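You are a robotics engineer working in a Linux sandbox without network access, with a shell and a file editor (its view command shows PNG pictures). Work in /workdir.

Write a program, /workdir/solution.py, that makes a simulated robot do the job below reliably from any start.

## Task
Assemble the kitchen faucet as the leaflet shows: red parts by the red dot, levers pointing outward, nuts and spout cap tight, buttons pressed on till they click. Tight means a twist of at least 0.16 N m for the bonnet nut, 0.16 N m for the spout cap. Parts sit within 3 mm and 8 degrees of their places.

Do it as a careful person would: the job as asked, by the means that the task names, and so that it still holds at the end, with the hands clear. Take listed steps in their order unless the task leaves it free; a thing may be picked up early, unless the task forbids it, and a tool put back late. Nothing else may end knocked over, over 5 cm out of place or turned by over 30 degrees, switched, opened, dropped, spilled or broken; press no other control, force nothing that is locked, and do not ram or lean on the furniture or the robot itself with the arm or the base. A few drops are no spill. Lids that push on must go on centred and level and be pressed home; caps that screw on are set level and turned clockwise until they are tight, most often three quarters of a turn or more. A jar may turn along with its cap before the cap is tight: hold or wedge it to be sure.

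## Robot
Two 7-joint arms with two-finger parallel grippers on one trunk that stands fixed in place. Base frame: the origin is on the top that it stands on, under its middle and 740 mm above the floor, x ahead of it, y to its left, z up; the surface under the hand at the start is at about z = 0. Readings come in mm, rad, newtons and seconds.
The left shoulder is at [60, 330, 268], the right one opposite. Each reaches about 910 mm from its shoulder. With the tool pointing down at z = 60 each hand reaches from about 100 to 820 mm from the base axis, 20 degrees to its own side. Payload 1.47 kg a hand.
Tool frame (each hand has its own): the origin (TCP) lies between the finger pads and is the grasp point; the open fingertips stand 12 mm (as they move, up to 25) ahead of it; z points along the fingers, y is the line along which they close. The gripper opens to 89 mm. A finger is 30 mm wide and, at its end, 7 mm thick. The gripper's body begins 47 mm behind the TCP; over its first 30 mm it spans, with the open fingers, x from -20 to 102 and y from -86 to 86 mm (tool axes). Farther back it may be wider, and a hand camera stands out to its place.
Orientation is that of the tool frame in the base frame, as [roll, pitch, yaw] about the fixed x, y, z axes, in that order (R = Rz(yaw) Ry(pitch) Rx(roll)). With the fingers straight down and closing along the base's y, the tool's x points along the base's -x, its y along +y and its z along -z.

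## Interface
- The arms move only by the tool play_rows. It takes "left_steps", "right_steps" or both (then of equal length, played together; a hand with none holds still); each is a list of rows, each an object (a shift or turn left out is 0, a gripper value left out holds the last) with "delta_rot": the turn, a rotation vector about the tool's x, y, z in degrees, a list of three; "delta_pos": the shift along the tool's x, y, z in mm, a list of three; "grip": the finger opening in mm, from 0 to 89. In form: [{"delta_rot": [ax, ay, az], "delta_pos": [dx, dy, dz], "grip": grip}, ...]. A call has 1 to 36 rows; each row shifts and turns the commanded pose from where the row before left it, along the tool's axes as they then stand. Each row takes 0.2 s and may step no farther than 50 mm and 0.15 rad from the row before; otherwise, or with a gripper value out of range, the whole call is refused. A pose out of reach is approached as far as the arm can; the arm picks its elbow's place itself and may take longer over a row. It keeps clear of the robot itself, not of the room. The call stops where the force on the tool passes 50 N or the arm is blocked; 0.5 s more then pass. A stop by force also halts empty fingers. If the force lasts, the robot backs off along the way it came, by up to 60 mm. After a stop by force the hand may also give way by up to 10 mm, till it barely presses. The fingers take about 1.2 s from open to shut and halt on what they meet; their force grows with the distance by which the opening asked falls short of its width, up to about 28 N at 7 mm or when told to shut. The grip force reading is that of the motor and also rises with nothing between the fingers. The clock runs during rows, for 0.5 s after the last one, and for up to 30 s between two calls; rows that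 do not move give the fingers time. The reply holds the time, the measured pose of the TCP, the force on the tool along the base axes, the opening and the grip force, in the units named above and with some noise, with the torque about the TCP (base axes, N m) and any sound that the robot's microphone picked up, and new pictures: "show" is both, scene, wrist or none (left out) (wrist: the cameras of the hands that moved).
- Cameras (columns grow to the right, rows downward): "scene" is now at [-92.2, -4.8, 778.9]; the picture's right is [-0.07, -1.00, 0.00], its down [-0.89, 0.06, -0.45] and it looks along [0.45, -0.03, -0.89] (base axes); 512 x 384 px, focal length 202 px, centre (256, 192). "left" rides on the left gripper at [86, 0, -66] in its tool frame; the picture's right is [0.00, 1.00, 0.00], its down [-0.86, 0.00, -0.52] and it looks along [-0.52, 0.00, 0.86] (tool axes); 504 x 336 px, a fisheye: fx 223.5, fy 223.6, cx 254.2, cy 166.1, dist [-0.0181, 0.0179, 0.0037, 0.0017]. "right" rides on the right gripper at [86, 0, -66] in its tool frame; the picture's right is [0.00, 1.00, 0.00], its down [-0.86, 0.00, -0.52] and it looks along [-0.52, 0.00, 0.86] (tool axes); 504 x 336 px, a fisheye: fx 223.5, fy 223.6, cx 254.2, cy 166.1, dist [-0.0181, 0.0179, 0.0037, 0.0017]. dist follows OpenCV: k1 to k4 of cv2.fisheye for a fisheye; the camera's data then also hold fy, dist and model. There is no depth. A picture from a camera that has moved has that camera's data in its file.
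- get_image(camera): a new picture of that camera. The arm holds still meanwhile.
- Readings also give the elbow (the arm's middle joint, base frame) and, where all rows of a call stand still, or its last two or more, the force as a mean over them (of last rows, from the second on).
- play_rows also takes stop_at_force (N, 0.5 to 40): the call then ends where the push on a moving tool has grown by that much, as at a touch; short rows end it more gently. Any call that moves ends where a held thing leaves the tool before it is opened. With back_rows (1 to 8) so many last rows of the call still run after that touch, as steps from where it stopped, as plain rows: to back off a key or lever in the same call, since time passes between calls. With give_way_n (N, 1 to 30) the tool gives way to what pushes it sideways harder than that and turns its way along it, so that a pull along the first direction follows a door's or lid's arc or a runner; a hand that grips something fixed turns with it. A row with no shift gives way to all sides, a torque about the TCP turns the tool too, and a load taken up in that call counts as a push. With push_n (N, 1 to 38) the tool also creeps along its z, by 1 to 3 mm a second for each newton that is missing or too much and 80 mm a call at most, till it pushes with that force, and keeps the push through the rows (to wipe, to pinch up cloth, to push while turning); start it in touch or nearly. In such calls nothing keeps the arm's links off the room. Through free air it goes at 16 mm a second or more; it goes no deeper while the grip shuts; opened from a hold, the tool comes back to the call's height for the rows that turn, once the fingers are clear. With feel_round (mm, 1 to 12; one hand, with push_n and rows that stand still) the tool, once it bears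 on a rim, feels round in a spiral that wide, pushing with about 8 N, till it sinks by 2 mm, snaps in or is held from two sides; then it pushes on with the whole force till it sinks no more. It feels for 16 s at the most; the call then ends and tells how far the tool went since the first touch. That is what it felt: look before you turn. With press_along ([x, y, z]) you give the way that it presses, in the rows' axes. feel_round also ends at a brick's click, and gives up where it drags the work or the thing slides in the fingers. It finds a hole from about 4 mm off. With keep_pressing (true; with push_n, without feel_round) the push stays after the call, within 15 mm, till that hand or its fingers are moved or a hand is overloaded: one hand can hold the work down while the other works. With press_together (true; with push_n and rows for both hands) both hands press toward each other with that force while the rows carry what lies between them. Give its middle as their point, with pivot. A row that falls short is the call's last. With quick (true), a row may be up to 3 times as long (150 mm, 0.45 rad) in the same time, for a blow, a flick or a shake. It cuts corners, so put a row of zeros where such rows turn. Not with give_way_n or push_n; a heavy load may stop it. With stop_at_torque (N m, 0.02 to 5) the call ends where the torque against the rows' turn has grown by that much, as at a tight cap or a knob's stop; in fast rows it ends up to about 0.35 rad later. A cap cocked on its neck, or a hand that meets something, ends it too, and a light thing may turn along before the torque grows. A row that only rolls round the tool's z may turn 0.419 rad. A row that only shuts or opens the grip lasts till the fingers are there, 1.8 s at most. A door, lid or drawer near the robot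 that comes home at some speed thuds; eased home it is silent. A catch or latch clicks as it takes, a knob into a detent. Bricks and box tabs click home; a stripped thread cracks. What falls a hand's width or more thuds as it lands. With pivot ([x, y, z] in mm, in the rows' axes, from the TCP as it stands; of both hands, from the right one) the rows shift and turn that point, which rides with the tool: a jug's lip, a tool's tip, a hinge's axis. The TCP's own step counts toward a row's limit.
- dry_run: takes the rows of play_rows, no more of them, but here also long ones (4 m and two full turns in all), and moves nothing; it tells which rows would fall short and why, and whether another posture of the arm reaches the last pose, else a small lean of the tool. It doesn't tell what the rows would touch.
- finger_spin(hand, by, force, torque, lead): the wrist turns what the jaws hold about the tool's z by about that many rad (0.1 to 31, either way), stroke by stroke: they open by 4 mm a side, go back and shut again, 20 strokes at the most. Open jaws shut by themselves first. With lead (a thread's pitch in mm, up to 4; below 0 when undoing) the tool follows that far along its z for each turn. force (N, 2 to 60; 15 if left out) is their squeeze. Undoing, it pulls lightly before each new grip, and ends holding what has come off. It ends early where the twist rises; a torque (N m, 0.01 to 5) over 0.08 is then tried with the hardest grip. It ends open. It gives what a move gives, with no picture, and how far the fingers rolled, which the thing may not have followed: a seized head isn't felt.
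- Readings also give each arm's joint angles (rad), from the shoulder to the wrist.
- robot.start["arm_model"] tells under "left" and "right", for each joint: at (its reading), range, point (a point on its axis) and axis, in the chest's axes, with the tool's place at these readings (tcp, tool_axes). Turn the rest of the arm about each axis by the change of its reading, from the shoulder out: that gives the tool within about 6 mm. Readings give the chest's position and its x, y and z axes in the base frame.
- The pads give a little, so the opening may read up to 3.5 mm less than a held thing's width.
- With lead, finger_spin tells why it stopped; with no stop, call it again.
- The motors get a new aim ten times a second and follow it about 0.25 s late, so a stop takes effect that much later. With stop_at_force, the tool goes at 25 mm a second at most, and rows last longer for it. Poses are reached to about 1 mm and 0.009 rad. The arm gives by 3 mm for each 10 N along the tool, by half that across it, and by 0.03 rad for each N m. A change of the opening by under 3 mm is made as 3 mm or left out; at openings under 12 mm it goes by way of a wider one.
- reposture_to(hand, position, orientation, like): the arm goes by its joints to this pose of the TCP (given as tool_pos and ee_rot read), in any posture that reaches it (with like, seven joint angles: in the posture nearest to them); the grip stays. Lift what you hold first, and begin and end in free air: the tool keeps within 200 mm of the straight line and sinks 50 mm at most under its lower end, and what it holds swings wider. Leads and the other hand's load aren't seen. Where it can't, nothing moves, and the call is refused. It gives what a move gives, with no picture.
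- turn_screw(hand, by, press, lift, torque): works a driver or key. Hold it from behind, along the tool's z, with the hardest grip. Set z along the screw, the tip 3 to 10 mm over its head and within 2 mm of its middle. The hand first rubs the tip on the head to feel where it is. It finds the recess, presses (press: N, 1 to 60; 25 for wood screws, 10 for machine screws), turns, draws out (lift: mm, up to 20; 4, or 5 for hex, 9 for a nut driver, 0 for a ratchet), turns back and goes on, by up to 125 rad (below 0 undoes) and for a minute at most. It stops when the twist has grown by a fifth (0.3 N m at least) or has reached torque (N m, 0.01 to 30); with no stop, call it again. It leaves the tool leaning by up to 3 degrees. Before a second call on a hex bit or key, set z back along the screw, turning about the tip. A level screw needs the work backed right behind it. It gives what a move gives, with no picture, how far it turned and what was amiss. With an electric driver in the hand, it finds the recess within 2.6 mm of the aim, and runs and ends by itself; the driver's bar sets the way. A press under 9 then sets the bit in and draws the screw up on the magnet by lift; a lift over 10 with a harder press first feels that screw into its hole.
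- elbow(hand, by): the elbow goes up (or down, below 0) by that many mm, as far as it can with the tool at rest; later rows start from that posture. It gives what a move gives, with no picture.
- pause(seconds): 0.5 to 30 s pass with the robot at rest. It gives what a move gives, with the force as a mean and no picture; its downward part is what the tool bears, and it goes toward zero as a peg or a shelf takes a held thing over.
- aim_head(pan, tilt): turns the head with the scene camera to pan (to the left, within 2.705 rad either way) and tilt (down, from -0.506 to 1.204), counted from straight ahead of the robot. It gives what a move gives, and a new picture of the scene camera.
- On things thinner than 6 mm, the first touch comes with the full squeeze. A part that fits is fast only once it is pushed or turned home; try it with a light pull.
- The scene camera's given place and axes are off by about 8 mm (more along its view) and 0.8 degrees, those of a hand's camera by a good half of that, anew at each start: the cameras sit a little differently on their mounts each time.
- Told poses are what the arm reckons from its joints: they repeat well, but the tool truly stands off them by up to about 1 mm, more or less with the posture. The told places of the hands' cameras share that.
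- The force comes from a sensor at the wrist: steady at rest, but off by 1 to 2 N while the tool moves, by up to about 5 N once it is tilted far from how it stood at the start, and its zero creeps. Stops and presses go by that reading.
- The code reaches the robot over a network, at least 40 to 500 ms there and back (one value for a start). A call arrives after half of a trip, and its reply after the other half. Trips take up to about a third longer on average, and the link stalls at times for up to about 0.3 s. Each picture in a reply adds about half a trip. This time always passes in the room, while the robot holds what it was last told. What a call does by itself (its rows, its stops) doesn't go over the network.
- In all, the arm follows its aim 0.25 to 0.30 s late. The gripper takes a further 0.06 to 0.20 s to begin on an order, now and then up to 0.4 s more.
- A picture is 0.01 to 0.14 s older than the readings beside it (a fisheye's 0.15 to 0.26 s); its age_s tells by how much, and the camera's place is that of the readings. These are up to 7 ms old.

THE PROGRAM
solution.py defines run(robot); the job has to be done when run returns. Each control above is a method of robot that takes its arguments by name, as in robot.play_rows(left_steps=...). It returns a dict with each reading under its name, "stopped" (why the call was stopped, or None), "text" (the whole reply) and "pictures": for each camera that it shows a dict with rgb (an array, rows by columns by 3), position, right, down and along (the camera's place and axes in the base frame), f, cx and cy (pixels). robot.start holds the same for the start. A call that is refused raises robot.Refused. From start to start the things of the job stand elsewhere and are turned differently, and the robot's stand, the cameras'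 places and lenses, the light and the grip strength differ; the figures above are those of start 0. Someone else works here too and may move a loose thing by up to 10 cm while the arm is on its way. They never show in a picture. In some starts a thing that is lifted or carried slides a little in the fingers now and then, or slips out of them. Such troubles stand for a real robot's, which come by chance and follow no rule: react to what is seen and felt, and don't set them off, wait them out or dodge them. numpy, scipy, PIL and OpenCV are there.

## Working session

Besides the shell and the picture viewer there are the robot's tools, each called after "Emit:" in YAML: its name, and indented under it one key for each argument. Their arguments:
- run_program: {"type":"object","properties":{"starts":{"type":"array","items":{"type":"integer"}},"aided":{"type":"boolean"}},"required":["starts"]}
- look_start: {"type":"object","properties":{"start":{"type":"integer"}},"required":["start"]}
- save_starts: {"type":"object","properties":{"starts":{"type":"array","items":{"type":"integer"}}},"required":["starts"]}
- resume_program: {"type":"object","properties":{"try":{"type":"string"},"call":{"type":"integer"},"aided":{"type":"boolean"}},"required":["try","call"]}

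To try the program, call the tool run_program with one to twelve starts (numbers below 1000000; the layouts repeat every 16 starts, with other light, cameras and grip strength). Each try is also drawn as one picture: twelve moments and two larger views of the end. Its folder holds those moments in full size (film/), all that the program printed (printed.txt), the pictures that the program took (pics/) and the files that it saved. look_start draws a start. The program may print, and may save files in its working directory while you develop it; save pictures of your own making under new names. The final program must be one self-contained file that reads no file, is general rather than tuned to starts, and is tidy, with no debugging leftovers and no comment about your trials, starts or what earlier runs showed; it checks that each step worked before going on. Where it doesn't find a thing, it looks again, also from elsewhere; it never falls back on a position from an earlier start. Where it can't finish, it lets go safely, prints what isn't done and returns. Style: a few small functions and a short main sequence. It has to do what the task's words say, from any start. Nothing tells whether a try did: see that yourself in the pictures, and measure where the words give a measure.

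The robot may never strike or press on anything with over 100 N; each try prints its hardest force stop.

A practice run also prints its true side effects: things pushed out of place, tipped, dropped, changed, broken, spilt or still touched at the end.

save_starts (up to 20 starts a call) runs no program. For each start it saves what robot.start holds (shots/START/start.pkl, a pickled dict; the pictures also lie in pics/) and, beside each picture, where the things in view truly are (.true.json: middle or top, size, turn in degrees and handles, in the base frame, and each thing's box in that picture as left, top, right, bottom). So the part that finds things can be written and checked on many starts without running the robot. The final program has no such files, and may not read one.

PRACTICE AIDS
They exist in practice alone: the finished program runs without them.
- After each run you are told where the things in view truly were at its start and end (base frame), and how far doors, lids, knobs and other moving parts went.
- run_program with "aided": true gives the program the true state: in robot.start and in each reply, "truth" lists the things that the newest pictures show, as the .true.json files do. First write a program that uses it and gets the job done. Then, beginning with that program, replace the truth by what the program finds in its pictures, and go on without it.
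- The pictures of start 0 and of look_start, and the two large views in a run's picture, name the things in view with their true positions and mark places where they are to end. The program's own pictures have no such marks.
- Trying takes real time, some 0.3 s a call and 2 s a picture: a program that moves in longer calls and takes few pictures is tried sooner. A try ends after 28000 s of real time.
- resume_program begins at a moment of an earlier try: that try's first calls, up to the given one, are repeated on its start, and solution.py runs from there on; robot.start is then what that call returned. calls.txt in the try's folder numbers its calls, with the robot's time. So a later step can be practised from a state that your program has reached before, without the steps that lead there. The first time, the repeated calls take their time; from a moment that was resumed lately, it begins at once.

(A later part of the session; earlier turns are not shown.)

```bash
cd /workdir; sed -n 1,21p dev/mon.txt; grep Mem dev/mon.txt | awk '{print $3}' | sort -n | tail -1; dev/lg 021 0 215 | sed -n '/FIT nut/,/FIT bell/p' | sed -n 1,75p
```

```text
13:20:23
Mem:            3984         318        3442          13         445        3665
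  RSS %CPU COMMAND
13108  0.2 /process_api --firecracker-init --addr 0.0.0.0:2024 --max-ws-buffer-size 32768 --block-local-connections --lo
 5120  0.0 bash /dev/fd/3
 4220  0.0 bash -c for i in $(seq 1 90); do date +%T; free -m | sed -n 2p; ps -eo rss,pcpu,args --sort=-rss | head -5 | 
13:20:53
Mem:            3984         537        3283          13         386        3447
  RSS %CPU COMMAND
13:21:23
Mem:            3984         551        3262          13         392        3433
  RSS %CPU COMMAND
1030
======== FIT nut after call 122
#125 t=266 R take>approach>travel 28  p=[298.9  65.1  95.7] yaw=175 F=[-0.1  0.6  0.3] Tz=-0.01 g=51.6 
  = approach [1.3s] right polar [ 58.9 462.   27.2  -0.   -0.  295.7] part in tool [ 0.   0.  27.2]
#126 t=267 R take>sight>look 1 {'show': 'wrist'} p=[299.1  64.7  95.9] yaw=174 F=[0.  0.4 0.3] Tz=-0.01 g=51.6 
  = sight [0.1s] nut at [298.5  65.7   7.6] yaw 24 lean 0 truth [299.0, 65.0, 8.0] yaw 24.0 tilt 0 err [-0.5  0.7 -0.4] merit 0.80
#127 t=268 R fetch>take>move 1  p=[298.6  65.5  82.5] yaw=174 F=[-0.1  0.3  0. ] Tz=0.0 g=51.6 
#128 t=271 R fetch>take>move 12 {'stop_at_force': 8} p=[299.1  65.3  27.6] yaw=174 F=[ 0.1  0.1 -0.2] Tz=0.0 g=51.6 
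#129 t=273 R take>close_on>grip 1  p=[299.1  65.2  27.7] yaw=174 F=[-0.1  0.   0.2] Tz=0.0 g=34.0 
#130 t=274 R fetch>take>move 5  p=[298.6  65.7  94.7] yaw=174 F=[ 0.1  0.  -0.2] Tz=0.0 g=34.0 
#131 t=275 R fit>fetch>look 1 {'show': 'wrist'} p=[298.6  65.9  94.5] yaw=174 F=[ 0.  -0.1 -0.2] Tz=0.0 g=34.0 
  = check_hold [0.1s] held [ 0.   0.1 27.5] lean 0.0 moved [ 0.1  0.  -0.  -0.  -0.  -0. ] merit 0.72 nut at [297.9  66.2  74.4] yaw 24 lean 0 truth [298.0, 66.0, 74.0] yaw 24.0 tilt 0 err [-0.1  0.2  0.4]
#133 t=278 R fit>insert>travel 9  p=[401.2  52.1 163.8] yaw=150 F=[-0.1  0.2 -0.1] Tz=0.0 g=34.0 
#134 t=279 R insert>aim>look 1 {'show': 'wrist'} p=[401.1  51.6 163.5] yaw=150 F=[ 0.3  0.3 -0.1] Tz=-0.01 g=34.0 
  = check_hold [0.1s] held [ 0.   0.1 27.5] lean 0.0 moved [-0.  0. -0.  0.  0.  0.] merit 0.68 nut at [400.3  52.2 143.7] yaw -0 lean 0 truth [401.0, 52.0, 143.0] yaw 0.0 tilt 0 err [-0.7  0.2  0.7]
#135 t=280 R insert>aim>move 1  p=[400.   52.8 163.4] yaw=150 F=[-0.2  0.2 -0.3] Tz=0.0 g=34.0 
#136 t=281 R insert>aim>look 1 {'show': 'wrist'} p=[400.1  52.7 163.4] yaw=150 F=[ 0.   0.1 -0.4] Tz=0.0 g=34.0 
  = check_hold [0.1s] held [ 0.1  0.2 27.5] lean 0.1 moved [-0.   0.1 -0.   0.   0.   0. ] merit 0.70 nut at [399.5  53.2 143.2] yaw -0 lean 0 truth [400.0, 53.0, 143.0] yaw 0.0 tilt 0 err [-0.5  0.2  0.2]
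#137 t=282 R insert>aim>move 1  p=[399.9  51.7 163. ] yaw=150 F=[ 0.   0.4 -0.4] Tz=0.0 g=34.0 
#138 t=283 R insert>aim>look 1 {'show': 'wrist'} p=[399.9  51.7 163. ] yaw=150 F=[-0.1  0.2 -0.3] Tz=0.0 g=34.0 
  = check_hold [0.1s] held [ 0.1  0.2 27.5] lean 0.1 moved [ 0.1  0.  -0.   0.   0.  -0. ] merit 0.65 nut at [399.5  52.3 143.1] yaw -0 lean 1 truth [400.0, 52.0, 143.0] yaw 0.0 tilt 0 err [-0.5  0.3  0.1]
  = aim [0.5s] goal [399.5  52.2 106.8] part [399.6  52.4  79.3]
#139 t=286 R insert>lower>move 9 {'stop_at_force': 6} p=[400.3  51.5 119. ] yaw=150 F=[ 0.5 -0.2  0.1] Tz=0.01 g=34.0 
#140 t=288 R insert>lower>move 6 {'stop_at_force': 6} p=[399.9  51.9 107.3] yaw=150 F=[0.  0.4 0.6] Tz=0.0 g=34.0 stopped in row 6 (right hand): the force on the tool changed by as much as was asked; the commanded p
  = lower [0.0s] True above goal [-0.2  0.   0.6]
#141 t=292 R fit>screw>roll 11 {'stop_at_torque': 0.1} p=[400.1  52.  106.4] yaw=-87 F=[0.2 1.  0.6] Tz=-0.02 g=34.0 
#142 t=293 R fit>screw>grip 1  p=[400.1  51.9 106.3] yaw=-87 F=[-0.1  0.1  0.1] Tz=0.0 g=48.3 
#143 t=296 R fit>screw>roll 11  p=[400.5  52.3 106.3] yaw=154 F=[-0.2  0.3 -0.1] Tz=-0.01 g=48.3 
#144 t=297 R screw>centre>move 1  p=[400.1  51.8 106.2] yaw=153 F=[-0.1  0.4 -0.2] Tz=0.0 g=48.3 
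#145 t=298 R screw>close_on>grip 1  p=[400.2  52.1 106.3] yaw=153 F=[0.6 1.5 0.2] Tz=-0.01 g=34.0 
#146 t=302 R fit>screw>roll 11 {'stop_at_torque': 0.1} p=[400.   52.  105.3] yaw=-87 F=[-0.2  0.6 -0.1] Tz=0.03 g=34.0 
#147 t=303 R fit>screw>grip 1  p=[400.1  52.  105.3] yaw=-86 F=[-0.1  0.3 -0.1] Tz=-0.01 g=48.3 
#148 t=306 R fit>screw>roll 11  p=[399.9  52.  105.3] yaw=154 F=[0.2 0.  0.2] Tz=0.0 g=48.3 
#149 t=307 R screw>centre>move 1  p=[400.2  52.1 105.5] yaw=154 F=[-0.4  0.3 -0.1] Tz=0.0 g=48.3 
#150 t=308 R screw>close_on>grip 1  p=[400.2  51.9 105.5] yaw=153 F=[-0.1  0.5  0.2] Tz=-0.01 g=34.0 
#151 t=312 R fit>screw>roll 11 {'stop_at_torque': 0.1} p=[400.4  52.  104.6] yaw=-87 F=[0.  1.5 0. ] Tz=0.01 g=34.0 
#152 t=313 R fit>screw>grip 1  p=[400.4  52.  104.6] yaw=-87 F=[-0.3  0.5  0.1] Tz=0.0 g=48.3 
#153 t=316 R fit>screw>roll 11  p=[400.5  51.5 104.4] yaw=153 F=[ 0.   0.4 -0.2] Tz=0.0 g=48.3 
#154 t=317 R screw>centre>move 1  p=[399.6  51.8 104.2] yaw=153 F=[-0.3  0.3 -0.2] Tz=0.0 g=48.3 
#155 t=319 R screw>close_on>grip 1  p=[399.1  52.3 104.3] yaw=153 F=[ 0.4  1.3 -0.2] Tz=-0.01 g=34.0 
#156 t=322 R fit>screw>roll 11 {'stop_at_torque': 0.1} p=[400.3  50.8 103.3] yaw=-87 F=[ 0.5 -1.8  0.3] Tz=-0.03 g=34.0 
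#157 t=323 R fit>screw>grip 1  p=[399.6  52.4 103.1] yaw=-87 F=[-0.3  0.4  0. ] Tz=0.0 g=48.3 
#158 t=326 R fit>screw>roll 11  p=[399.2  52.6 103. ] yaw=154 F=[-0.4  0.4 -0.2] Tz=0.0 g=48.3 
#159 t=327 R screw>centre>move 1  p=[400.5  52.2 103. ] yaw=154 F=[-0.1  0.3 -0.3] Tz=-0.01 g=48.3 
#160 t=329 R screw>close_on>grip 1  p=[400.6  51.8 103. ] yaw=154 F=[-0.2  0.3 -0.1] Tz=0.0 g=34.0 
#161 t=330 R fit>screw>roll 2 {'stop_at_torque': 0.1} p=[400.2  51.7 102.8] yaw=120 F=[-0.1  0.4  0. ] Tz=-0.02 g=34.0 
#162 t=331 R fit>screw>grip 1  p=[400.2  51.7 102.7] yaw=120 F=[-0.2  0.7 -0.3] Tz=0.0 g=48.3 
#163 t=332 R fit>screw>roll 3  p=[399.8  52.  102.7] yaw=-180 F=[-0.1  0.5 -0.3] Tz=0.0 g=48.3 
#164 t=333 R screw>centre>move 1  p=[400.2  51.7 102.7] yaw=180 F=[-0.1  0.5 -0.1] Tz=0.0 g=48.3 
#165 t=335 R screw>close_on>grip 1  p=[400.2  51.9 102.7] yaw=180 F=[-0.2  0.8  0.1] Tz=0.0 g=34.0 
#166 t=351 R fit>screw finger_spin {'by': 4.0, 'force': 60, 'torque': 0.24, 'lead': 1.6} p=[400.1  51.8 102.5] yaw=89 F=[-0.3  0.3  0. ] Tz=0.0 g=51.3 fingers rolled: 1.449 | strokes: 3 | stopped: the twist at the w
#167 t=352 R fit>inspect>grip 1  p=[400.1  51.8 102.5] yaw=89 F=[-0.3  0.3 -0.1] Tz=0.0 g=51.3 
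#168 t=354 R fit>inspect>move 5  p=[400.1  52.1 166.2] yaw=89 F=[-0.2  0.4 -0.2] Tz=0.0 g=51.3 
#169 t=355 R fit>inspect>grip 1  p=[400.1  52.1 166. ] yaw=89 F=[-0.3  0.5 -0.3] Tz=0.0 g=70.5 
#170 t=356 R fit>inspect>look 1 {'show': 'wrist'} p=[400.1  52.2 166. ] yaw=89 F=[-0.2  0.6 -0.1] Tz=0.0 g=70.5 
  = inspect [0.2s] off seat [-0.  -0.4 -0.8  0.   0.  -2.3] merit 0.72 nut at [399.8  52.1  81.8] yaw -2 lean 0 truth [400.0, 52.0, 83.0] yaw -2.0 tilt 0 err [-0.2  0.1 -1.2]
  = fit [2.5s] 
======== FIT nut after call 170
#173 t=360 R take>approach>travel 12  p=[172.2   3.7  94.7] yaw=62 F=[0.1 0.2 0.2] Tz=0.0 g=52.4 
  = approach [0.4s] right polar [ 71.4 353.   27.2   0.    0.  171. ] part in tool [ 0.   0.  27.2]
#174 t=361 R take>sight>look 1 {'show': 'wrist'} p=[172.5   3.8  95. ] yaw=62 F=[-0.3  0.4 -0.1] Tz=0.01 g=52.4 
  = sight [0.2s] nut at [172.4   4.5   7.6] yaw 32 lean 0 truth [173.0, 4.0, 8.0] yaw -149.0 tilt 0 err [-0.6  0.5 -0.4] merit 0.80
#175 t=363 R fetch>take>move 1  p=[172.7   3.8  82.1] yaw=62 F=[ 0.   0.2 -0.1] Tz=0.01 g=52.4 
#176 t=366 R fetch>take>move 12 {'stop_at_force': 8} p=[173.2   4.4  27.2] yaw=61 F=[-0.2  0.4  0. ] Tz=0.0 g=52.4 
#177 t=367 R take>close_on>grip 1  p=[172.9   4.2  27. ] yaw=61 F=[-0.3  0.4  0. ] Tz=0.0 g=34.0 
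#178 t=369 R fetch>take>move 5  p=[172.8   4.9  95.1] yaw=61 F=[-0.2  0.4 -0.6] Tz=0.0 g=34.0 
#179 t=370 R fit>fetch>look 1 {'show': 'wrist'} p=[172.9   4.8  94.7] yaw=61 F=[-0.2  0.5 -0.3] Tz=0.0 g=34.0 
  = check_hold [0.1s] held [-1.1  0.1 27.4] lean 0.2 moved [-0.4 -0.3  0.1 -0.1  0.2 -0. ] merit 0.82 nut at [172.2   4.7  74.7] yaw 31 lean 0 truth [173.0, 4.0, 75.0] yaw -149.0 tilt 0 err [-0.8  0.7 -0.3]
#181 t=375 R fit>insert>travel 18  p=[ 399.9 -151.6  163.7] yaw=150 F=[-0.5  0.4 -0.7] Tz=0.0 g=34.0 
#182 t=376 R insert>aim>look 1 {'show': 'wrist'} p=[ 399.8 -151.6  163.7] yaw=150 F=[ 0.1  0.3 -0.6] Tz=0.0 g=34.0 
  = check_hold [0.1s] held [-1.2  0.1 27.4] lean 0.2 moved [-0.1 -0.1  0.  -0.   0.  -0. ] merit 0.64 nut at [ 400.3 -151.6  144. ] yaw 120 lean 0 truth [400.0, -152.0, 144.0] yaw -60.0 tilt 0 err [ 0.3  0.4 -0. ]
#183 t=377 R insert>aim>move 1  p=[ 398.9 -151.7  163.5] yaw=150 F=[-0.1  0.3 -0.5] Tz=0.0 g=34.0 
#184 t=378 R insert>aim>look 1 {'show': 'wrist'} p=[ 398.9 -151.7  163.4] yaw=150 F=[-0.4  0.4 -0.7] Tz=0.0 g=34.0 
  = check_hold [0.1s] held [-1.1  0.2 27.4] lean 0.3 moved [ 0.1 -0.   0.  -0.   0.  -0. ] merit 0.64 nut at [ 399.2 -151.7  143.7] yaw 120 lean 0 truth [399.0, -152.0, 144.0] yaw -60.0 tilt 0 err [ 0.2  0.3 -0.3]
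  = aim [0.4s] goal [ 398.5 -151.3  107. ] part [ 399.5 -151.6   79.6]
#185 t=380 R insert>lower>move 9 {'stop_at_force': 6} p=[ 399.3 -151.3  119.8] yaw=150 F=[-0.3  0.2 -0.5] Tz=0.0 g=34.0 
```

View /workdir/runs/021_start0/film.png

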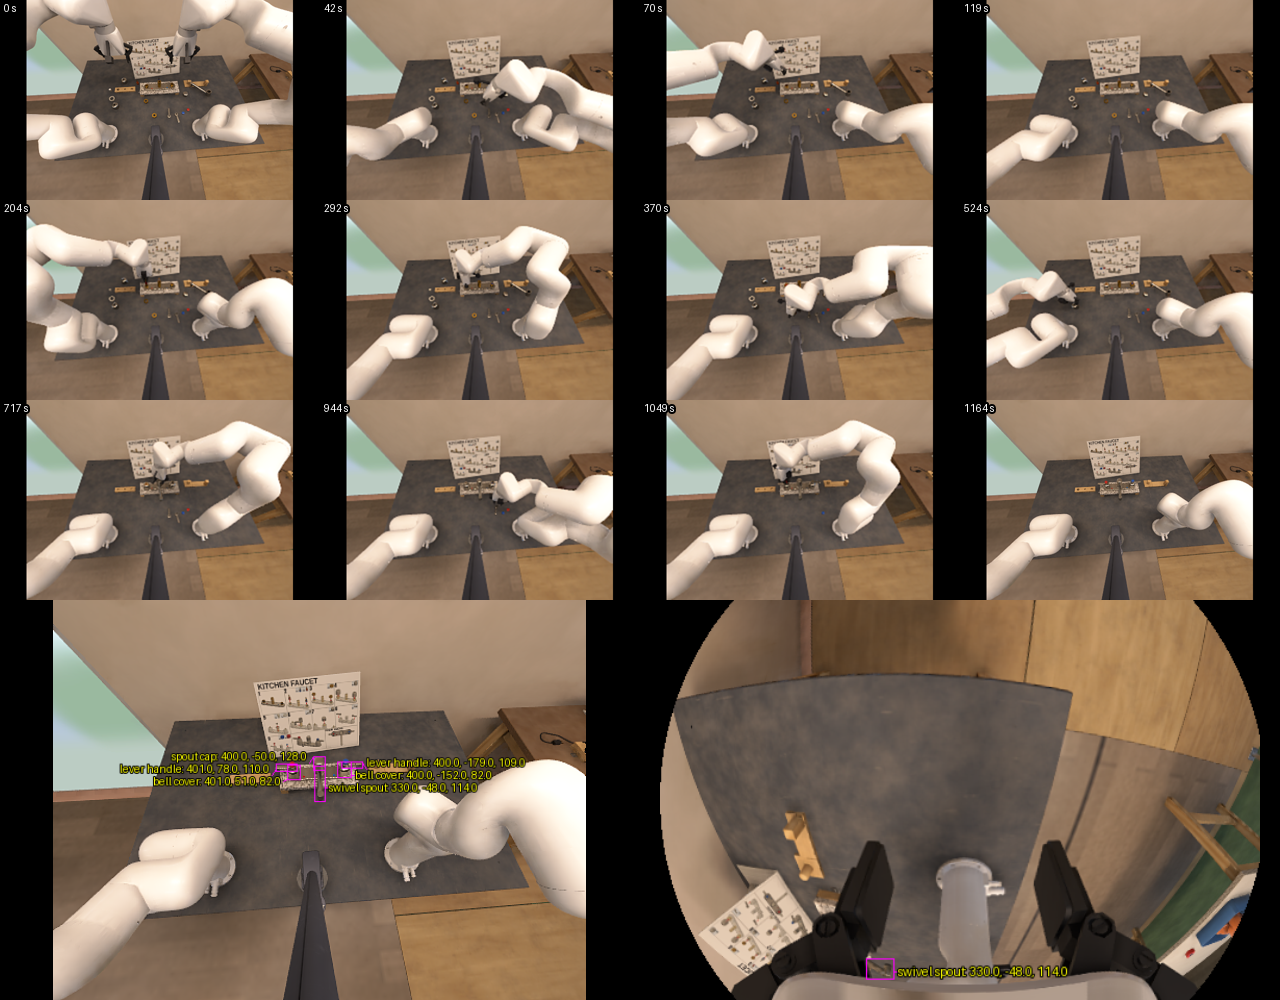

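```bash
cd /workdir; dev/lg 021 0 260 | sed -n '/FIT lever/,$p' | grep -v "^      " | sed -n '22,60p' | cut -c1-330; echo ......; dev/lg 021 0 260 | sed -n '/FIT red button/,/FIT blue/p' | tail -14;  echo ......; dev/lg 021 6 230 | sed -n '/FIT cap/,$p' | head -36
```

```text
#463 t=808 L insert>aim>move 1  p=[400.8  52.5 167.4] yaw=-75 F=[-0.5  0.5  0.4] Tz=-0.01 g=25.7 
#464 t=808 L insert>aim>look 1 {'show': 'wrist'} p=[400.5  52.3 167.3] yaw=-75 F=[-0.3  0.4  0.4] Tz=-0.01 g=25.7 
  = check_hold [0.1s] held [-0.   0.5 26.8] lean 0.4 moved [-0.   0.   0.  -0.   0.1 -0.1] merit 0.64 lever at [400.3  79.1 148.3] yaw 89 lean 1 truth [401.0, 79.0, 148.0] yaw 90.0 tilt 1 err [-0.7  0.1  0.3]
  = aim [0.8s] goal [400.4  52.8 128.9] part [399.9  52.8 102.1]
#465 t=810 L insert>lower>move 3 {'stop_at_force': 6} p=[400.6  52.6 153.4] yaw=-74 F=[-0.3  0.4  0.4] Tz=-0.02 g=25.7 
#466 t=813 L insert>lower>move 11 {'stop_at_force': 6} p=[400.5  51.3 128.7] yaw=-74 F=[-0.8  0.3  1.2] Tz=-0.02 g=25.7 stopped in row 11 (left hand): the force on the tool changed by as much as was asked; the commanded pose now lies on the row's line, as far 
  = lower [0.0s] True above goal [ 0.1 -0.7  0. ]
#467 t=814 L fit>inspect>grip 1  p=[400.5  51.3 128.6] yaw=-74 F=[-0.2  0.5  1. ] Tz=-0.02 g=37.5 
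#468 t=816 L fit>inspect>move 3  p=[401.6  51.6 171.4] yaw=-74 F=[-0.5  0.4  0.9] Tz=-0.02 g=37.5 
#469 t=817 L fit>inspect>grip 1  p=[401.5  51.5 171.3] yaw=-74 F=[-0.4  0.4  0.9] Tz=-0.02 g=69.7 
#470 t=818 L fit>inspect>look 1 {'show': 'wrist'} p=[401.5  51.5 171.3] yaw=-74 F=[-0.4  0.3  1.1] Tz=-0.02 g=69.7 
  = inspect [0.2s] off seat [ 0.3 -0.1  0.8  0.   0.  -1.3] merit 0.53 lever at [400.5  79.  110.9] yaw 89 lean 0 truth [401.0, 78.0, 109.0] yaw 89.0 tilt 7 err [-0.5  1.   1.9]
  = fit [2.6s] 
======== FIT lever after call 470
   #471 dry l take>approach>reaches: 'left hand would fall short: row 10, 11, 12, 13 (row 10: the arm would meet the other arm; short by 22.0 mm and 0.087 rad; another posture of the arm reaches the last pose)'
#474 t=824 L take>approach>travel 19  p=[ 170.  -163.    95.4] yaw=-170 F=[-0.5  0.5  0.9] Tz=-0.01 g=43.5 
  = approach [0.6s] left polar [-77.3 505.8  27.2   0.   -0.   88. ] part in tool [ 0.   0.  27.2]
#475 t=825 L take>sight>look 1 {'show': 'wrist'} p=[ 170.  -162.9   95.4] yaw=-170 F=[-0.5  0.6  0.7] Tz=-0.01 g=43.5 
  = sight [0.2s] lever at [ 145.1 -168.4    7.8] yaw -169 lean 0 truth [145.0, -169.0, 8.0] yaw -169.0 tilt 0 err [ 0.1  0.6 -0.2] merit 0.74
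#476 t=826 L fetch>take>move 1  p=[ 170.5 -164.3   83.5] yaw=-169 F=[-0.7  0.2  0.8] Tz=-0.02 g=43.5 
#477 t=829 L fetch>take>move 12 {'stop_at_force': 8} p=[ 172.4 -164.2   26.9] yaw=-169 F=[-0.4  0.6  0.9] Tz=-0.01 g=43.5 
#478 t=831 L take>close_on>grip 1  p=[ 172.1 -163.9   26.9] yaw=-169 F=[-0.5  0.5  1.1] Tz=-0.01 g=25.9 
#479 t=833 L fetch>take>move 5  p=[ 171.8 -164.2   95.6] yaw=-169 F=[-0.2  0.6  0.3] Tz=-0.02 g=25.9 
#480 t=834 L fit>fetch>look 1 {'show': 'wrist'} p=[ 172.  -164.2   95.1] yaw=-169 F=[-0.2  0.7  0.3] Tz=-0.02 g=25.9 
  = check_hold [0.2s] held [ 2.1  0.3 26.9] lean 0.1 moved [ 0.8 -0.3 -0.1  0.  -0.1  0.5] merit 0.59 lever at [ 144.1 -168.7   75.7] yaw -169 lean 0 truth [144.0, -169.0, 76.0] yaw -169.0 tilt 0 err [ 0.1  0.3 -0.3]
   #481 dry l travel>route>reaches: 'left hand would fall short: row 4, 5, 6, 7, 8, 9, 10, 11, 12, 13 (row 4: the arm would meet the other arm; short by 7.0 mm and 0.035 rad; another posture of the arm reaches the last pose)'
   #482 dry l travel>route>reaches: 'left hand would fall short: row 5, 6, 7, 8, 9, 10, 11, 12, 13, 14 (row 5: the arm would meet the other arm; short by 19.0 mm and 0.122 rad; another posture of the arm reaches the last pose)'
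   #483 dry l travel>route>reaches: 'left hand would fall short: row 4, 6, 7, 8, 9, 10, 11, 12, 13, 14, 15 (row 4: the arm would meet the other arm; short by 15.0 mm and 0.0 rad; another posture of the arm reaches the last pose)'
#484 t=836 R grip 1  p=[  90.6 -697.2  341.3] yaw=-85 F=[-0.5  0.3 -0.5] Tz=-0.01 g=85.3 
#485 t=837 R move 3  p=[  91.  -697.1  381.3] yaw=-85 F=[-0.7  0.5 -0.2] Tz=-0.02 g=85.3 
#486 t=838 L grip 1  p=[ 172.  -164.3   95.2] yaw=-169 F=[-0.4  0.8  1.1] Tz=-0.02 g=40.8 
#487 t=840 L move 3  p=[ 171.8 -163.9  135.4] yaw=-169 F=[-0.5  0.5  1. ] Tz=-0.02 g=40.8 
   #488 dry l park>route>reaches: 'left hand would fall short: row 2, 3, 4, 5, 6, 7 (row 2: the arm would meet the other arm; short by 34.0 mm and 0.0 rad; another posture of the arm reaches the last pose)'
   #489 dry l park>route>reaches: 'left hand would fall short: row 2, 3, 4, 5, 6, 7 (row 2: the arm would meet the other arm; short by 47.0 mm and 0.0 rad; another posture of the arm reaches the last pose)'
   #490 dry l park>route>reaches: 'left hand would fall short: row 2, 3, 4, 5, 6, 7, 8 (row 2: the arm would meet the other arm; short by 41.0 mm and 0.0 rad; another posture of the arm reaches the last pose)'
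  = find_fixtures [7.1s] [array([557.7, -47.1,   6.9]), array([420.1, 240.9,  -0. ]), array([ 449.4, -309.8,   -0. ])]
  = find_parts [6.6s] 
======== FIT lever after call 536
#541 t=944 R take>approach>travel 31  p=[ 231.9 -173.8   94.9] yaw=-15 F=[-0.6  0.2  0. ] Tz=-0.01 g=43.5 
......
#611 t=1046 R insert>lower>move 4 {'stop_at_force': 6} p=[400.1  51.3 145.8] yaw=45 F=[-0.9 -0.1  0.8] Tz=-0.01 g=20.8 stopped in row 4 (right hand): the force on the tool changed by as much as was asked; the commanded pose now lies on the row's line, as far a
  = lower [0.0s] True above goal [-0.5 -0.4 -0.9]
#612 t=1049 R fit>click>move 10 {'stop_at_force': 26} p=[400.2  51.5 145.6] yaw=45 F=[-6.9 -7.4 17.6] Tz=-0.01 g=20.8 
#613 t=1050 R fit>click>move 1  p=[401.1  52.4 139.6] yaw=45 F=[-0.1  0.7  3.4] Tz=-0.02 g=35.1 
#614 t=1051 R fit>click>move 1  p=[399.2  51.  162.4] yaw=45 F=[-0.6  0.3 -0.1] Tz=-0.02 g=34.3 
#615 t=1053 R fit>click>grip 1  p=[399.4  51.  162.7] yaw=45 F=[-0.5  0.1  0. ] Tz=-0.01 g=0.0 
#616 t=1058 R fit>click>move 22 {'stop_at_force': 30} p=[400.8  51.8 155.3] yaw=45 F=[-1.3 -0.7  1.6] Tz=-0.01 g=0.0 heard: snap | stopped in row 22 (right hand): the force on the tool changed by as much as was asked; the commanded pose now lies on the row's l
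#617 t=1059 R fit>inspect>grip 1  p=[400.8  51.8 155.3] yaw=45 F=[-0.7  0.   0.6] Tz=-0.01 g=0.0 
#618 t=1060 R fit>inspect>move 3  p=[400.2  52.  185.4] yaw=45 F=[-0.5  0.3 -0.3] Tz=-0.01 g=0.0 
#619 t=1062 R fit>inspect>grip 1  p=[400.4  51.8 185.2] yaw=45 F=[-0.6  0.6  0.2] Tz=-0.01 g=70.5 
#620 t=1063 R fit>inspect>look 1 {'show': 'wrist'} p=[400.4  51.8 185.2] yaw=45 F=[-0.9  0.4  0. ] Tz=-0.01 g=70.5 
  = inspect [0.2s] off seat [-0.3 -0.4 -0.3  0.   0.  -0. ] merit 0.69 red button at [399.4  52.2 124.7] yaw -15 lean 0 truth [400.0, 52.0, 125.0] yaw 59.0 tilt 0 err [-0.6  0.2 -0.3]
  = fit [11.7s] 
======== FIT blue button after call 620
......
======== FIT cap after call 356
#359 t=740 R take>approach>travel 18  p=[ 315.8 -301.8   92.5] yaw=0 F=[-0.6  0.5  0.1] Tz=0.01 g=57.7 
  = approach [1.3s] right polar [  6.6 257.   32.2   0.    0.  173.4] part in tool [ 0.   0.  32.2]
#360 t=741 R take>sight>look 1 {'show': 'wrist'} p=[ 315.9 -301.8   92.6] yaw=0 F=[-0.7  0.6  0. ] Tz=0.01 g=57.7 
  = sight [0.1s] cap at [ 314.8 -300.9   16. ] yaw 0 lean 0 truth [315.0, -301.0, 16.0] yaw 176.0 tilt 0 err [-0.2  0.1 -0. ] merit 0.69
#361 t=742 R fetch>take>move 1  p=[ 314.8 -301.3   82. ] yaw=-0 F=[-0.5  0.6  0.3] Tz=0.01 g=57.7 
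#362 t=745 R fetch>take>move 11 {'stop_at_force': 8} p=[ 314.8 -301.6   32.6] yaw=-0 F=[-0.6  0.7  0.2] Tz=0.02 g=57.7 
#363 t=747 R take>close_on>grip 1  p=[ 315.3 -301.3   32.7] yaw=-0 F=[-0.7  0.5  0.3] Tz=0.01 g=40.0 
#364 t=749 R fetch>take>move 5  p=[ 315.1 -300.7   94.3] yaw=-0 F=[-0.2  0.7  0.2] Tz=0.0 g=25.5 stopped in row 5 (right hand): the held thing left the tool; the commanded pose is now the measured one
#365 t=750 R fit>fetch>look 1 {'show': 'wrist'} p=[ 315.  -300.8   94.1] yaw=-0 F=[-0.5  0.8 -0.1] Tz=0.0 g=0.0 
#366 t=751 R grip 1  p=[ 315.  -300.8   94. ] yaw=-0 F=[-0.5  0.7 -0.2] Tz=0.0 g=14.8 
#367 t=752 R move 3  p=[ 314.8 -300.6  135. ] yaw=-0 F=[-0.6  0.5  0.1] Tz=0.0 g=14.8 
#368 t=754 L grip 1  p=[ 90.7 696.6 339.9] yaw=85 F=[0.1 0.1 0. ] Tz=0.0 g=84.3 
#369 t=755 L move 3  p=[ 90.3 696.8 379.9] yaw=85 F=[ 0.2 -0.1  0.1] Tz=0.0 g=84.3 
  = find_fixtures [7.6s] [array([541.9,  22. ,  -5. ]), array([420.7, 240.5,  -0.1]), array([ 449.8, -310. ,   -0.1])]
  = find_parts [9.4s] 
      red button at [ 181.6 -193.7    6.5] yaw 0 lean 0 truth [181.0, -194.0, 6.0] yaw 8.0 tilt 0 err [0.6 0.3 0.5]
      blue button at [ 150.5 -235.8    6.5] yaw 0 lean 0 truth [150.0, -236.0, 6.0] yaw 22.0 tilt 0 err [0.5 0.2 0.5]
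      lever at [ 330.6 -392.9    7.8] yaw 59 lean 0 truth [331.0, -393.0, 8.0] yaw 59.0 tilt 0 err [-0.4  0.1 -0.2]
      lever at [ 158.4 -405.2    7.8] yaw 51 lean 0 truth [158.0, -405.0, 8.0] yaw 52.0 tilt 0 err [ 0.4 -0.2 -0.2]
      cap at [ 315.9 -302.9   16. ] yaw 0 lean 0 truth [316.0, -303.0, 16.0] yaw 170.0 tilt 0 err [-0.1  0.1 -0. ]
======== FIT cap after call 415
#420 t=852 R take>approach>travel 25  p=[ 314.4 -304.1   93.6] yaw=-0 F=[-0.6  0.6  0.2] Tz=0.01 g=58.0 
  = approach [1.5s] right polar [  6.  257.4  32.2   0.    0.  174. ] part in tool [ 0.   0.  32.2]
#421 t=853 R take>sight>look 1 {'show': 'wrist'} p=[ 314.6 -304.2   93.9] yaw=-0 F=[-0.9  0.8  0.1] Tz=0.01 g=58.0 
  = sight [0.2s] cap at [ 315.3 -303.1   16. ] yaw 0 lean 0 truth [316.0, -303.0, 16.0] yaw 170.0 tilt 0 err [-0.7 -0.1 -0. ] merit 0.65
#422 t=855 R fetch>take>move 1  p=[ 314.8 -303.2   82. ] yaw=0 F=[-1.2  0.6 -0.1] Tz=0.01 g=58.0 
#423 t=857 R fetch>take>move 10 {'stop_at_force': 8} p=[ 315.2 -304.3   32.3] yaw=-0 F=[-0.7  0.5  0.3] Tz=0.01 g=58.0 
#424 t=859 R take>close_on>grip 1  p=[ 315.2 -304.4   32.3] yaw=-0 F=[-1.2  0.9  0.4] Tz=0.01 g=39.2 
#425 t=860 R fetch>take>move 5  p=[ 315.2 -304.4   93.8] yaw=-0 F=[-0.7  0.6 -0.7] Tz=-0.01 g=39.2 
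#426 t=861 R fit>fetch>look 1 {'show': 'wrist'} p=[ 315.3 -304.4   93.5] yaw=-0 F=[-0.8  0.6 -0.5] Tz=0.0 g=39.2 
  = check_hold [0.1s] held [-0.5  0.1 32.5] lean 0.2 moved [-0.3 -0.1  0.  -0.  -0.2 -0. ] merit 0.62 cap at [ 314.9 -303.8   77. ] yaw -0 lean 1 truth [316.0, -304.0, 77.0] yaw 170.0 tilt 0 err [-1.1  0.2 -0. ]
#428 t=867 R fit>insert>travel 25  p=[399.6 -49.8 182.2] yaw=150 F=[-0.7  0.6 -0.4] Tz=0.0 g=39.2 
#429 t=868 R insert>aim>look 1 {'show': 'wrist'} p=[399.7 -50.3 181.9] yaw=150 F=[-0.8  0.6 -0.4] Tz=0.01 g=39.2 
  = check_hold [0.1s] held [-0.4  0.1 32.5] lean 0.3 moved [ 0.1 -0.  -0.  -0.  -0.   0. ] merit 0.47 cap at [400.3 -49.7 165.3] yaw 150 lean 1 truth [400.0, -50.0, 166.0] yaw -40.0 tilt 0 err [ 0.3  0.3 -0.7]
  = aim [0.2s] goal [399.7 -49.7 148.7] part [400.2 -49.8 116.2]
```

```bash
cd /workdir; for s in 0 1 3 6; do echo == $s; grep -E "= inspect|finger_spin|feel_round|REFUSED|out of reach" runs/021_start$s/log.txt | sed -E 's/\{[^}]*\}//; s/at \[[^]]*\]//; s/ +/ /g; s/p=.*Tz/Tz/; s/= inspect \[[0-9.]*s\] off seat//' | cut -c1-190; done
```

```text
== 0
 = inspect [0.2s] off se merit 0.49 red cartridge at [399.7 52.3 93.6] yaw 180 lean 0 truth [400.0, 52.0, 93.0] yaw 89.0 tilt 0 err [-0.3 0.3 0.6]
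 = inspect [0.2s] off se merit 0.58 blue cartridge at [ 399.7 -151.9 93.3] yaw -0 lean 0 truth [400.0, -152.0, 93.0] yaw -90.0 tilt 0 err [-0.3 0.1 0.3]
#166 t=351 R fit>screw finger_spin Tz=0.0 g=51.3 fingers rolled: 1.449 | strokes: 3 | stopped: the twist at the wrist rose to the torque asked for
 = inspect [0.2s] off se merit 0.72 nut at [399.8 52.1 81.8] yaw -2 lean 0 truth [400.0, 52.0, 83.0] yaw -2.0 tilt 0 err [-0.2 0.1 -1.2]
#212 t=444 R fit>screw finger_spin Tz=0.0 g=51.3 fingers rolled: 1.449 | strokes: 3 | stopped: the twist at the wrist rose to the torque asked for
 = inspect [0.2s] off se merit 0.70 nut at [ 399.5 -151.4 82.1] yaw 119 lean 0 truth [400.0, -152.0, 83.0] yaw -61.0 tilt 0 err [-0.5 0.6 -0.9]
 = inspect [0.2s] off se merit 0.67 bell at [400. 52.1 81.8] yaw -45 lean 0 truth [401.0, 51.0, 82.0] yaw 123.0 tilt 0 err [-1. 1.1 -0.2]
 = inspect [0.2s] off se merit 0.73 bell at [ 399.2 -151.3 82.5] yaw -45 lean 0 truth [400.0, -152.0, 82.0] yaw 22.0 tilt 0 err [-0.8 0.7 0.5]
 = inspect [0.2s] off se merit 0.61 diverter at [399.4 -49.5 120.3] yaw -45 lean 0 truth [401.0, -51.0, 122.0] yaw -55.0 tilt 0 err [-1.6 1.5 -1.7]
 = inspect [0.2s] off se merit 0.66 ring at [399.2 -49.4 67.1] yaw -45 lean 0 truth [399.0, -50.0, 67.0] yaw 46.0 tilt 0 err [0.2 0.6 0.1]
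 = inspect [0.3s] off se merit 0.51 spout at [328.5 -50.5 106.2] yaw 178 lean 0 truth [328.0, -50.0, 111.0] yaw -90.0 tilt 4 err [ 0.5 -0.5 -4.8]
#439 t=763 R fit>screw finger_spin Tz=-0.01 g=59.1 fingers rolled: 1.553 | strokes: 3 | stopped: the twist at the wrist rose to the torque asked for
 = inspect [0.2s] off se merit 0.51 cap at [400. -49.8 123.2] yaw 120 lean 0 truth [400.0, -50.0, 128.0] yaw 161.0 tilt 0 err [ 0. 0.2 -4.8]
 = inspect [0.2s] off se merit 0.53 lever at [400.5 79. 110.9] yaw 89 lean 0 truth [401.0, 78.0, 109.0] yaw 89.0 tilt 7 err [-0.5 1. 1.9]
 = inspect [0.2s] off se merit 0.55 lever at [ 400. -178.2 111.4] yaw -90 lean 0 truth [400.0, -179.0, 108.0] yaw -90.0 tilt 7 err [0. 0.8 3.4]
 = inspect [0.2s] off se merit 0.69 red button at [399.4 52.2 124.7] yaw -15 lean 0 truth [400.0, 52.0, 125.0] yaw 59.0 tilt 0 err [-0.6 0.2 -0.3]
 = inspect [0.2s] off se merit 0.75 blue button at [ 399.7 -152.1 124.4] yaw -90 lean 0 truth [400.0, -152.0, 125.0] yaw -104.0 tilt 0 err [-0.3 -0.1 -0.6]
== 1
 = inspect [0.2s] off se merit 0.65 red cartridge at [399.7 52.1 92.8] yaw 0 lean 0 truth [400.0, 52.0, 93.0] yaw -90.0 tilt 0 err [-0.3 0.1 -0.2]
 = inspect [0.2s] off se merit 0.60 blue cartridge at [ 400.2 -152.3 92.9] yaw -180 lean 0 truth [400.0, -152.0, 93.0] yaw -90.0 tilt 0 err [ 0.2 -0.3 -0.1]
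#163 t=331 L fit>screw finger_spin Tz=0.0 g=51.5 fingers rolled: 1.466 | strokes: 3 | stopped: the twist at the wrist rose to the torque asked for
 = inspect [0.2s] off se merit 0.65 nut at [399.5 51.8 81.7] yaw 179 lean 0 truth [400.0, 52.0, 83.0] yaw -61.0 tilt 0 err [-0.5 -0.2 -1.3]
#213 t=437 R fit>screw finger_spin Tz=0.0 g=51.1 fingers rolled: 1.449 | strokes: 3 | stopped: the twist at the wrist rose to the torque asked for
 = inspect [0.2s] off se merit 0.74 nut at [ 399.6 -152.3 82.1] yaw 118 lean 0 truth [400.0, -152.0, 83.0] yaw -62.0 tilt 0 err [-0.4 -0.3 -0.9]
 = inspect [0.2s] off se merit 0.83 bell at [399.6 51.3 82.7] yaw -15 lean 0 truth [400.0, 52.0, 82.0] yaw 141.0 tilt 0 err [-0.4 -0.7 0.7]
 = inspect [0.2s] off se merit 0.80 bell at [ 399.4 -152.1 83.2] yaw -45 lean 0 truth [400.0, -152.0, 82.0] yaw -105.0 tilt 0 err [-0.6 -0.1 1.2]
 = inspect [0.2s] off se merit 0.59 diverter at [399. -50.8 120.9] yaw 0 lean 0 truth [399.0, -51.0, 122.0] yaw -35.0 tilt 0 err [ 0. 0.2 -1.1]
 = inspect [0.2s] off se merit 0.56 ring at [400.1 -50. 67.3] yaw -45 lean 0 truth [400.0, -50.0, 67.0] yaw 53.0 tilt 0 err [ 0.1 -0. 0.3]
 = inspect [0.3s] off se merit 0.57 spout at [328.6 -51. 106.5] yaw 178 lean 0 truth [328.0, -50.0, 111.0] yaw -90.0 tilt 4 err [ 0.6 -1. -4.5]
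#362 t=710 R fit>screw finger_spin Tz=0.01 g=58.3 fingers rolled: 1.449 | strokes: 3 | stopped: the twist at the wrist rose to the torque asked for
 = inspect [0.2s] off se merit 0.46 cap at [400.5 -50.3 123.5] yaw 120 lean 0 truth [400.0, -50.0, 128.0] yaw -46.0 tilt 0 err [ 0.5 -0.3 -4.5]
 = inspect [0.2s] off se merit 0.53 lever at [399.6 77.9 108. ] yaw 90 lean 0 truth [400.0, 79.0, 108.0] yaw 90.0 tilt 7 err [-0.4 -1.1 -0. ]
 = inspect [0.2s] off se merit 0.50 lever at [ 400.2 -178.6 111.5] yaw -89 lean 0 truth [400.0, -179.0, 109.0] yaw -90.0 tilt 7 err [0.2 0.4 2.5]
 = inspect [0.2s] off se merit 0.60 red button at [399.4 51.8 123.9] yaw -45 lean 0 truth [400.0, 52.0, 125.0] yaw -103.0 tilt 0 err [-0.6 -0.2 -1.1]
 = inspect [0.2s] off se merit 0.64 blue button at [ 399.7 -152.5 124.2] yaw 0 lean 0 truth [400.0, -152.0, 125.0] yaw -179.0 tilt 0 err [-0.3 -0.5 -0.8]
== 3
 = inspect [0.2s] off se merit 0.55 red cartridge at [399.8 51.4 92.5] yaw 180 lean 0 truth [400.0, 52.0, 93.0] yaw 90.0 tilt 0 err [-0.2 -0.6 -0.5]
 = inspect [0.2s] off se merit 0.60 blue cartridge at [ 399.7 -152.6 93.3] yaw 180 lean 0 truth [400.0, -152.0, 93.0] yaw 90.0 tilt 0 err [-0.3 -0.6 0.3]
#156 t=295 L fit>insert>lower 3 Tz=-0.01 g=34.1 the left tool went since the first touch: [-0.5, -1.0, -4.6] | stopped in row 3 (left hand): it sank and bears again, or is held from two side
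#182 t=355 L fit>screw finger_spin Tz=0.0 g=51.1 fingers rolled: 1.484 | strokes: 3 | stopped: the twist at the wrist rose to the torque asked for
 = inspect [0.2s] off se merit 0.69 nut at [399.4 51.8 81.4] yaw 180 lean 0 truth [400.0, 52.0, 83.0] yaw -121.0 tilt 0 err [-0.6 -0.2 -1.6]
#228 t=456 R fit>screw finger_spin Tz=0.01 g=51.1 fingers rolled: 1.484 | strokes: 3 | stopped: the twist at the wrist rose to the torque asked for
 = inspect [0.2s] off se merit 0.69 nut at [ 399.6 -152.3 82.1] yaw 117 lean 0 truth [400.0, -152.0, 83.0] yaw -2.0 tilt 0 err [-0.4 -0.3 -0.9]
 = inspect [0.2s] off se merit 0.58 bell at [399.8 52. 82.7] yaw -30 lean 0 truth [400.0, 52.0, 82.0] yaw 171.0 tilt 0 err [-0.2 -0. 0.7]
 = inspect [0.2s] off se merit 0.58 bell at [ 399.4 -152.3 81.7] yaw -15 lean 0 truth [401.0, -152.0, 82.0] yaw 79.0 tilt 0 err [-1.6 -0.3 -0.3]
 = inspect [0.2s] off se merit 0.50 diverter at [399.4 -50.1 120.9] yaw -30 lean 0 truth [400.0, -50.0, 122.0] yaw 138.0 tilt 0 err [-0.6 -0.1 -1.1]
 = inspect [0.2s] off se merit 0.55 ring at [399.4 -50.6 67.2] yaw -30 lean 0 truth [400.0, -50.0, 67.0] yaw 50.0 tilt 0 err [-0.6 -0.6 0.2]
 = inspect [0.3s] off se merit 0.56 spout at [328.7 -51.9 107.2] yaw 179 lean 0 truth [328.0, -51.0, 111.0] yaw -89.0 tilt 4 err [ 0.7 -0.9 -3.8]
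#392 t=765 R fit>screw finger_spin Tz=0.0 g=59.2 fingers rolled: 1.484 | strokes: 3 | stopped: the twist at the wrist rose to the torque asked for
 = inspect [0.2s] off se merit 0.47 cap at [399.5 -50.8 127.6] yaw 150 lean 0 truth [400.0, -50.0, 128.0] yaw -142.0 tilt 0 err [-0.5 -0.8 -0.4]
 = inspect [0.3s] off se merit 0.59 lever at [400. 77.7 109. ] yaw 91 lean 0 truth [400.0, 78.0, 109.0] yaw 90.0 tilt 2 err [-0. -0.3 0. ]
 = inspect [0.3s] off se merit 0.55 lever at [ 400.4 -179. 112. ] yaw -89 lean 0 truth [401.0, -179.0, 108.0] yaw -90.0 tilt 7 err [-0.6 0. 4. ]
 = inspect [0.2s] off se merit 0.66 red button at [399.8 51.3 124.7] yaw 45 lean 0 truth [400.0, 52.0, 125.0] yaw -94.0 tilt 0 err [-0.2 -0.7 -0.3]
 = inspect [0.2s] off se merit 0.70 blue button at [ 399.4 -152.8 124.5] yaw -120 lean 0 truth [400.0, -152.0, 125.0] yaw -87.0 tilt 0 err [-0.6 -0.8 -0.5]
== 6
 = inspect [0.2s] off se merit 0.51 red cartridge at [400.6 52.6 91.4] yaw -0 lean 0 truth [400.0, 52.0, 93.0] yaw -89.0 tilt 0 err [ 0.6 0.6 -1.6]
#118 t=262 L fit>insert>lower 3 Tz=0.0 g=8.1 the left tool went since the first touch: [0.6, -1.4, -1.7]
 = inspect [0.2s] off se merit 0.54 blue cartridge at [ 400.3 -151.6 92. ] yaw -0 lean 0 truth [400.0, -152.0, 93.0] yaw 90.0 tilt 0 err [ 0.3 0.4 -1. ]
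#163 t=361 L fit>screw finger_spin Tz=0.01 g=51.2 fingers rolled: 1.484 | strokes: 3 | stopped: the twist at the wrist rose to the torque asked for
 = inspect [0.2s] off se merit 0.61 nut at [399.7 52.4 81.2] yaw -59 lean 0 truth [400.0, 52.0, 83.0] yaw 180.0 tilt 0 err [-0.3 0.4 -1.8]
#214 t=447 L fit>insert>lower 3 Tz=0.01 g=33.9 the left tool went since the first touch: [-2.2, 0.6, -4.9] | stopped in row 3 (left hand): it sank and bears again, or is held from two sides;
#243 t=513 L fit>screw finger_spin Tz=0.0 g=51.5 fingers rolled: 1.484 | strokes: 3 | stopped: the twist at the wrist rose to the torque asked for
 = inspect [0.2s] off se merit 0.70 nut at [ 399.9 -151.9 82.2] yaw 61 lean 0 truth [400.0, -152.0, 83.0] yaw 60.0 tilt 0 err [-0.1 0.1 -0.8]
 = inspect [0.2s] off se merit 0.80 bell at [400.6 51.4 81.7] yaw -0 lean 0 truth [401.0, 52.0, 82.0] yaw -112.0 tilt 0 err [-0.4 -0.6 -0.3]
 = inspect [0.2s] off se merit 0.83 bell at [ 400.6 -151.6 82.1] yaw -45 lean 0 truth [401.0, -152.0, 82.0] yaw -26.0 tilt 0 err [-0.4 0.4 0.1]
 = inspect [0.2s] off se merit 0.54 diverter at [400. -50.4 120.7] yaw -45 lean 0 truth [400.0, -51.0, 122.0] yaw 1.0 tilt 0 err [-0. 0.6 -1.3]
 = inspect [0.2s] off se merit 0.69 ring at [399.8 -49.5 65.8] yaw 30 lean 0 truth [400.0, -50.0, 67.0] yaw 133.0 tilt 0 err [-0.2 0.5 -1.2]
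 = inspect [0.3s] off se merit 0.56 spout at [328.7 -51.1 106.5] yaw 178 lean 0 truth [328.0, -50.0, 111.0] yaw -90.0 tilt 4 err [ 0.7 -1.1 -4.5]
#457 t=937 R fit>screw finger_spin Tz=0.01 g=59.1 fingers rolled: 1.1 | strokes: 3 | stopped: the twist at the wrist rose to the torque asked for
 = inspect [0.2s] off se merit 0.47 cap at [399.7 -50.3 127.1] yaw 150 lean 0 truth [400.0, -50.0, 128.0] yaw -38.0 tilt 0 err [-0.3 -0.3 -0.9]
 = inspect [0.3s] off se merit 0.57 lever at [400.7 78.2 108.4] yaw 90 lean 0 truth [401.0, 79.0, 109.0] yaw 89.0 tilt 3 err [-0.3 -0.8 -0.6]
 = inspect [0.2s] off se merit 0.61 lever at [ 400.1 -178.3 111.6] yaw -90 lean 0 truth [400.0, -179.0, 109.0] yaw -90.0 tilt 7 err [0.1 0.7 2.6]
 = inspect [0.2s] off se merit 0.67 red button at [399.7 51.8 123.7] yaw -0 lean 0 truth [400.0, 52.0, 125.0] yaw 12.0 tilt 0 err [-0.3 -0.2 -1.3]
 = inspect [0.2s] off se merit 0.68 blue button at [ 400. -152.5 124.1] yaw -120 lean 0 truth [400.0, -152.0, 125.0] yaw -103.0 tilt 0 err [-0. -0.5 -0.9]
```

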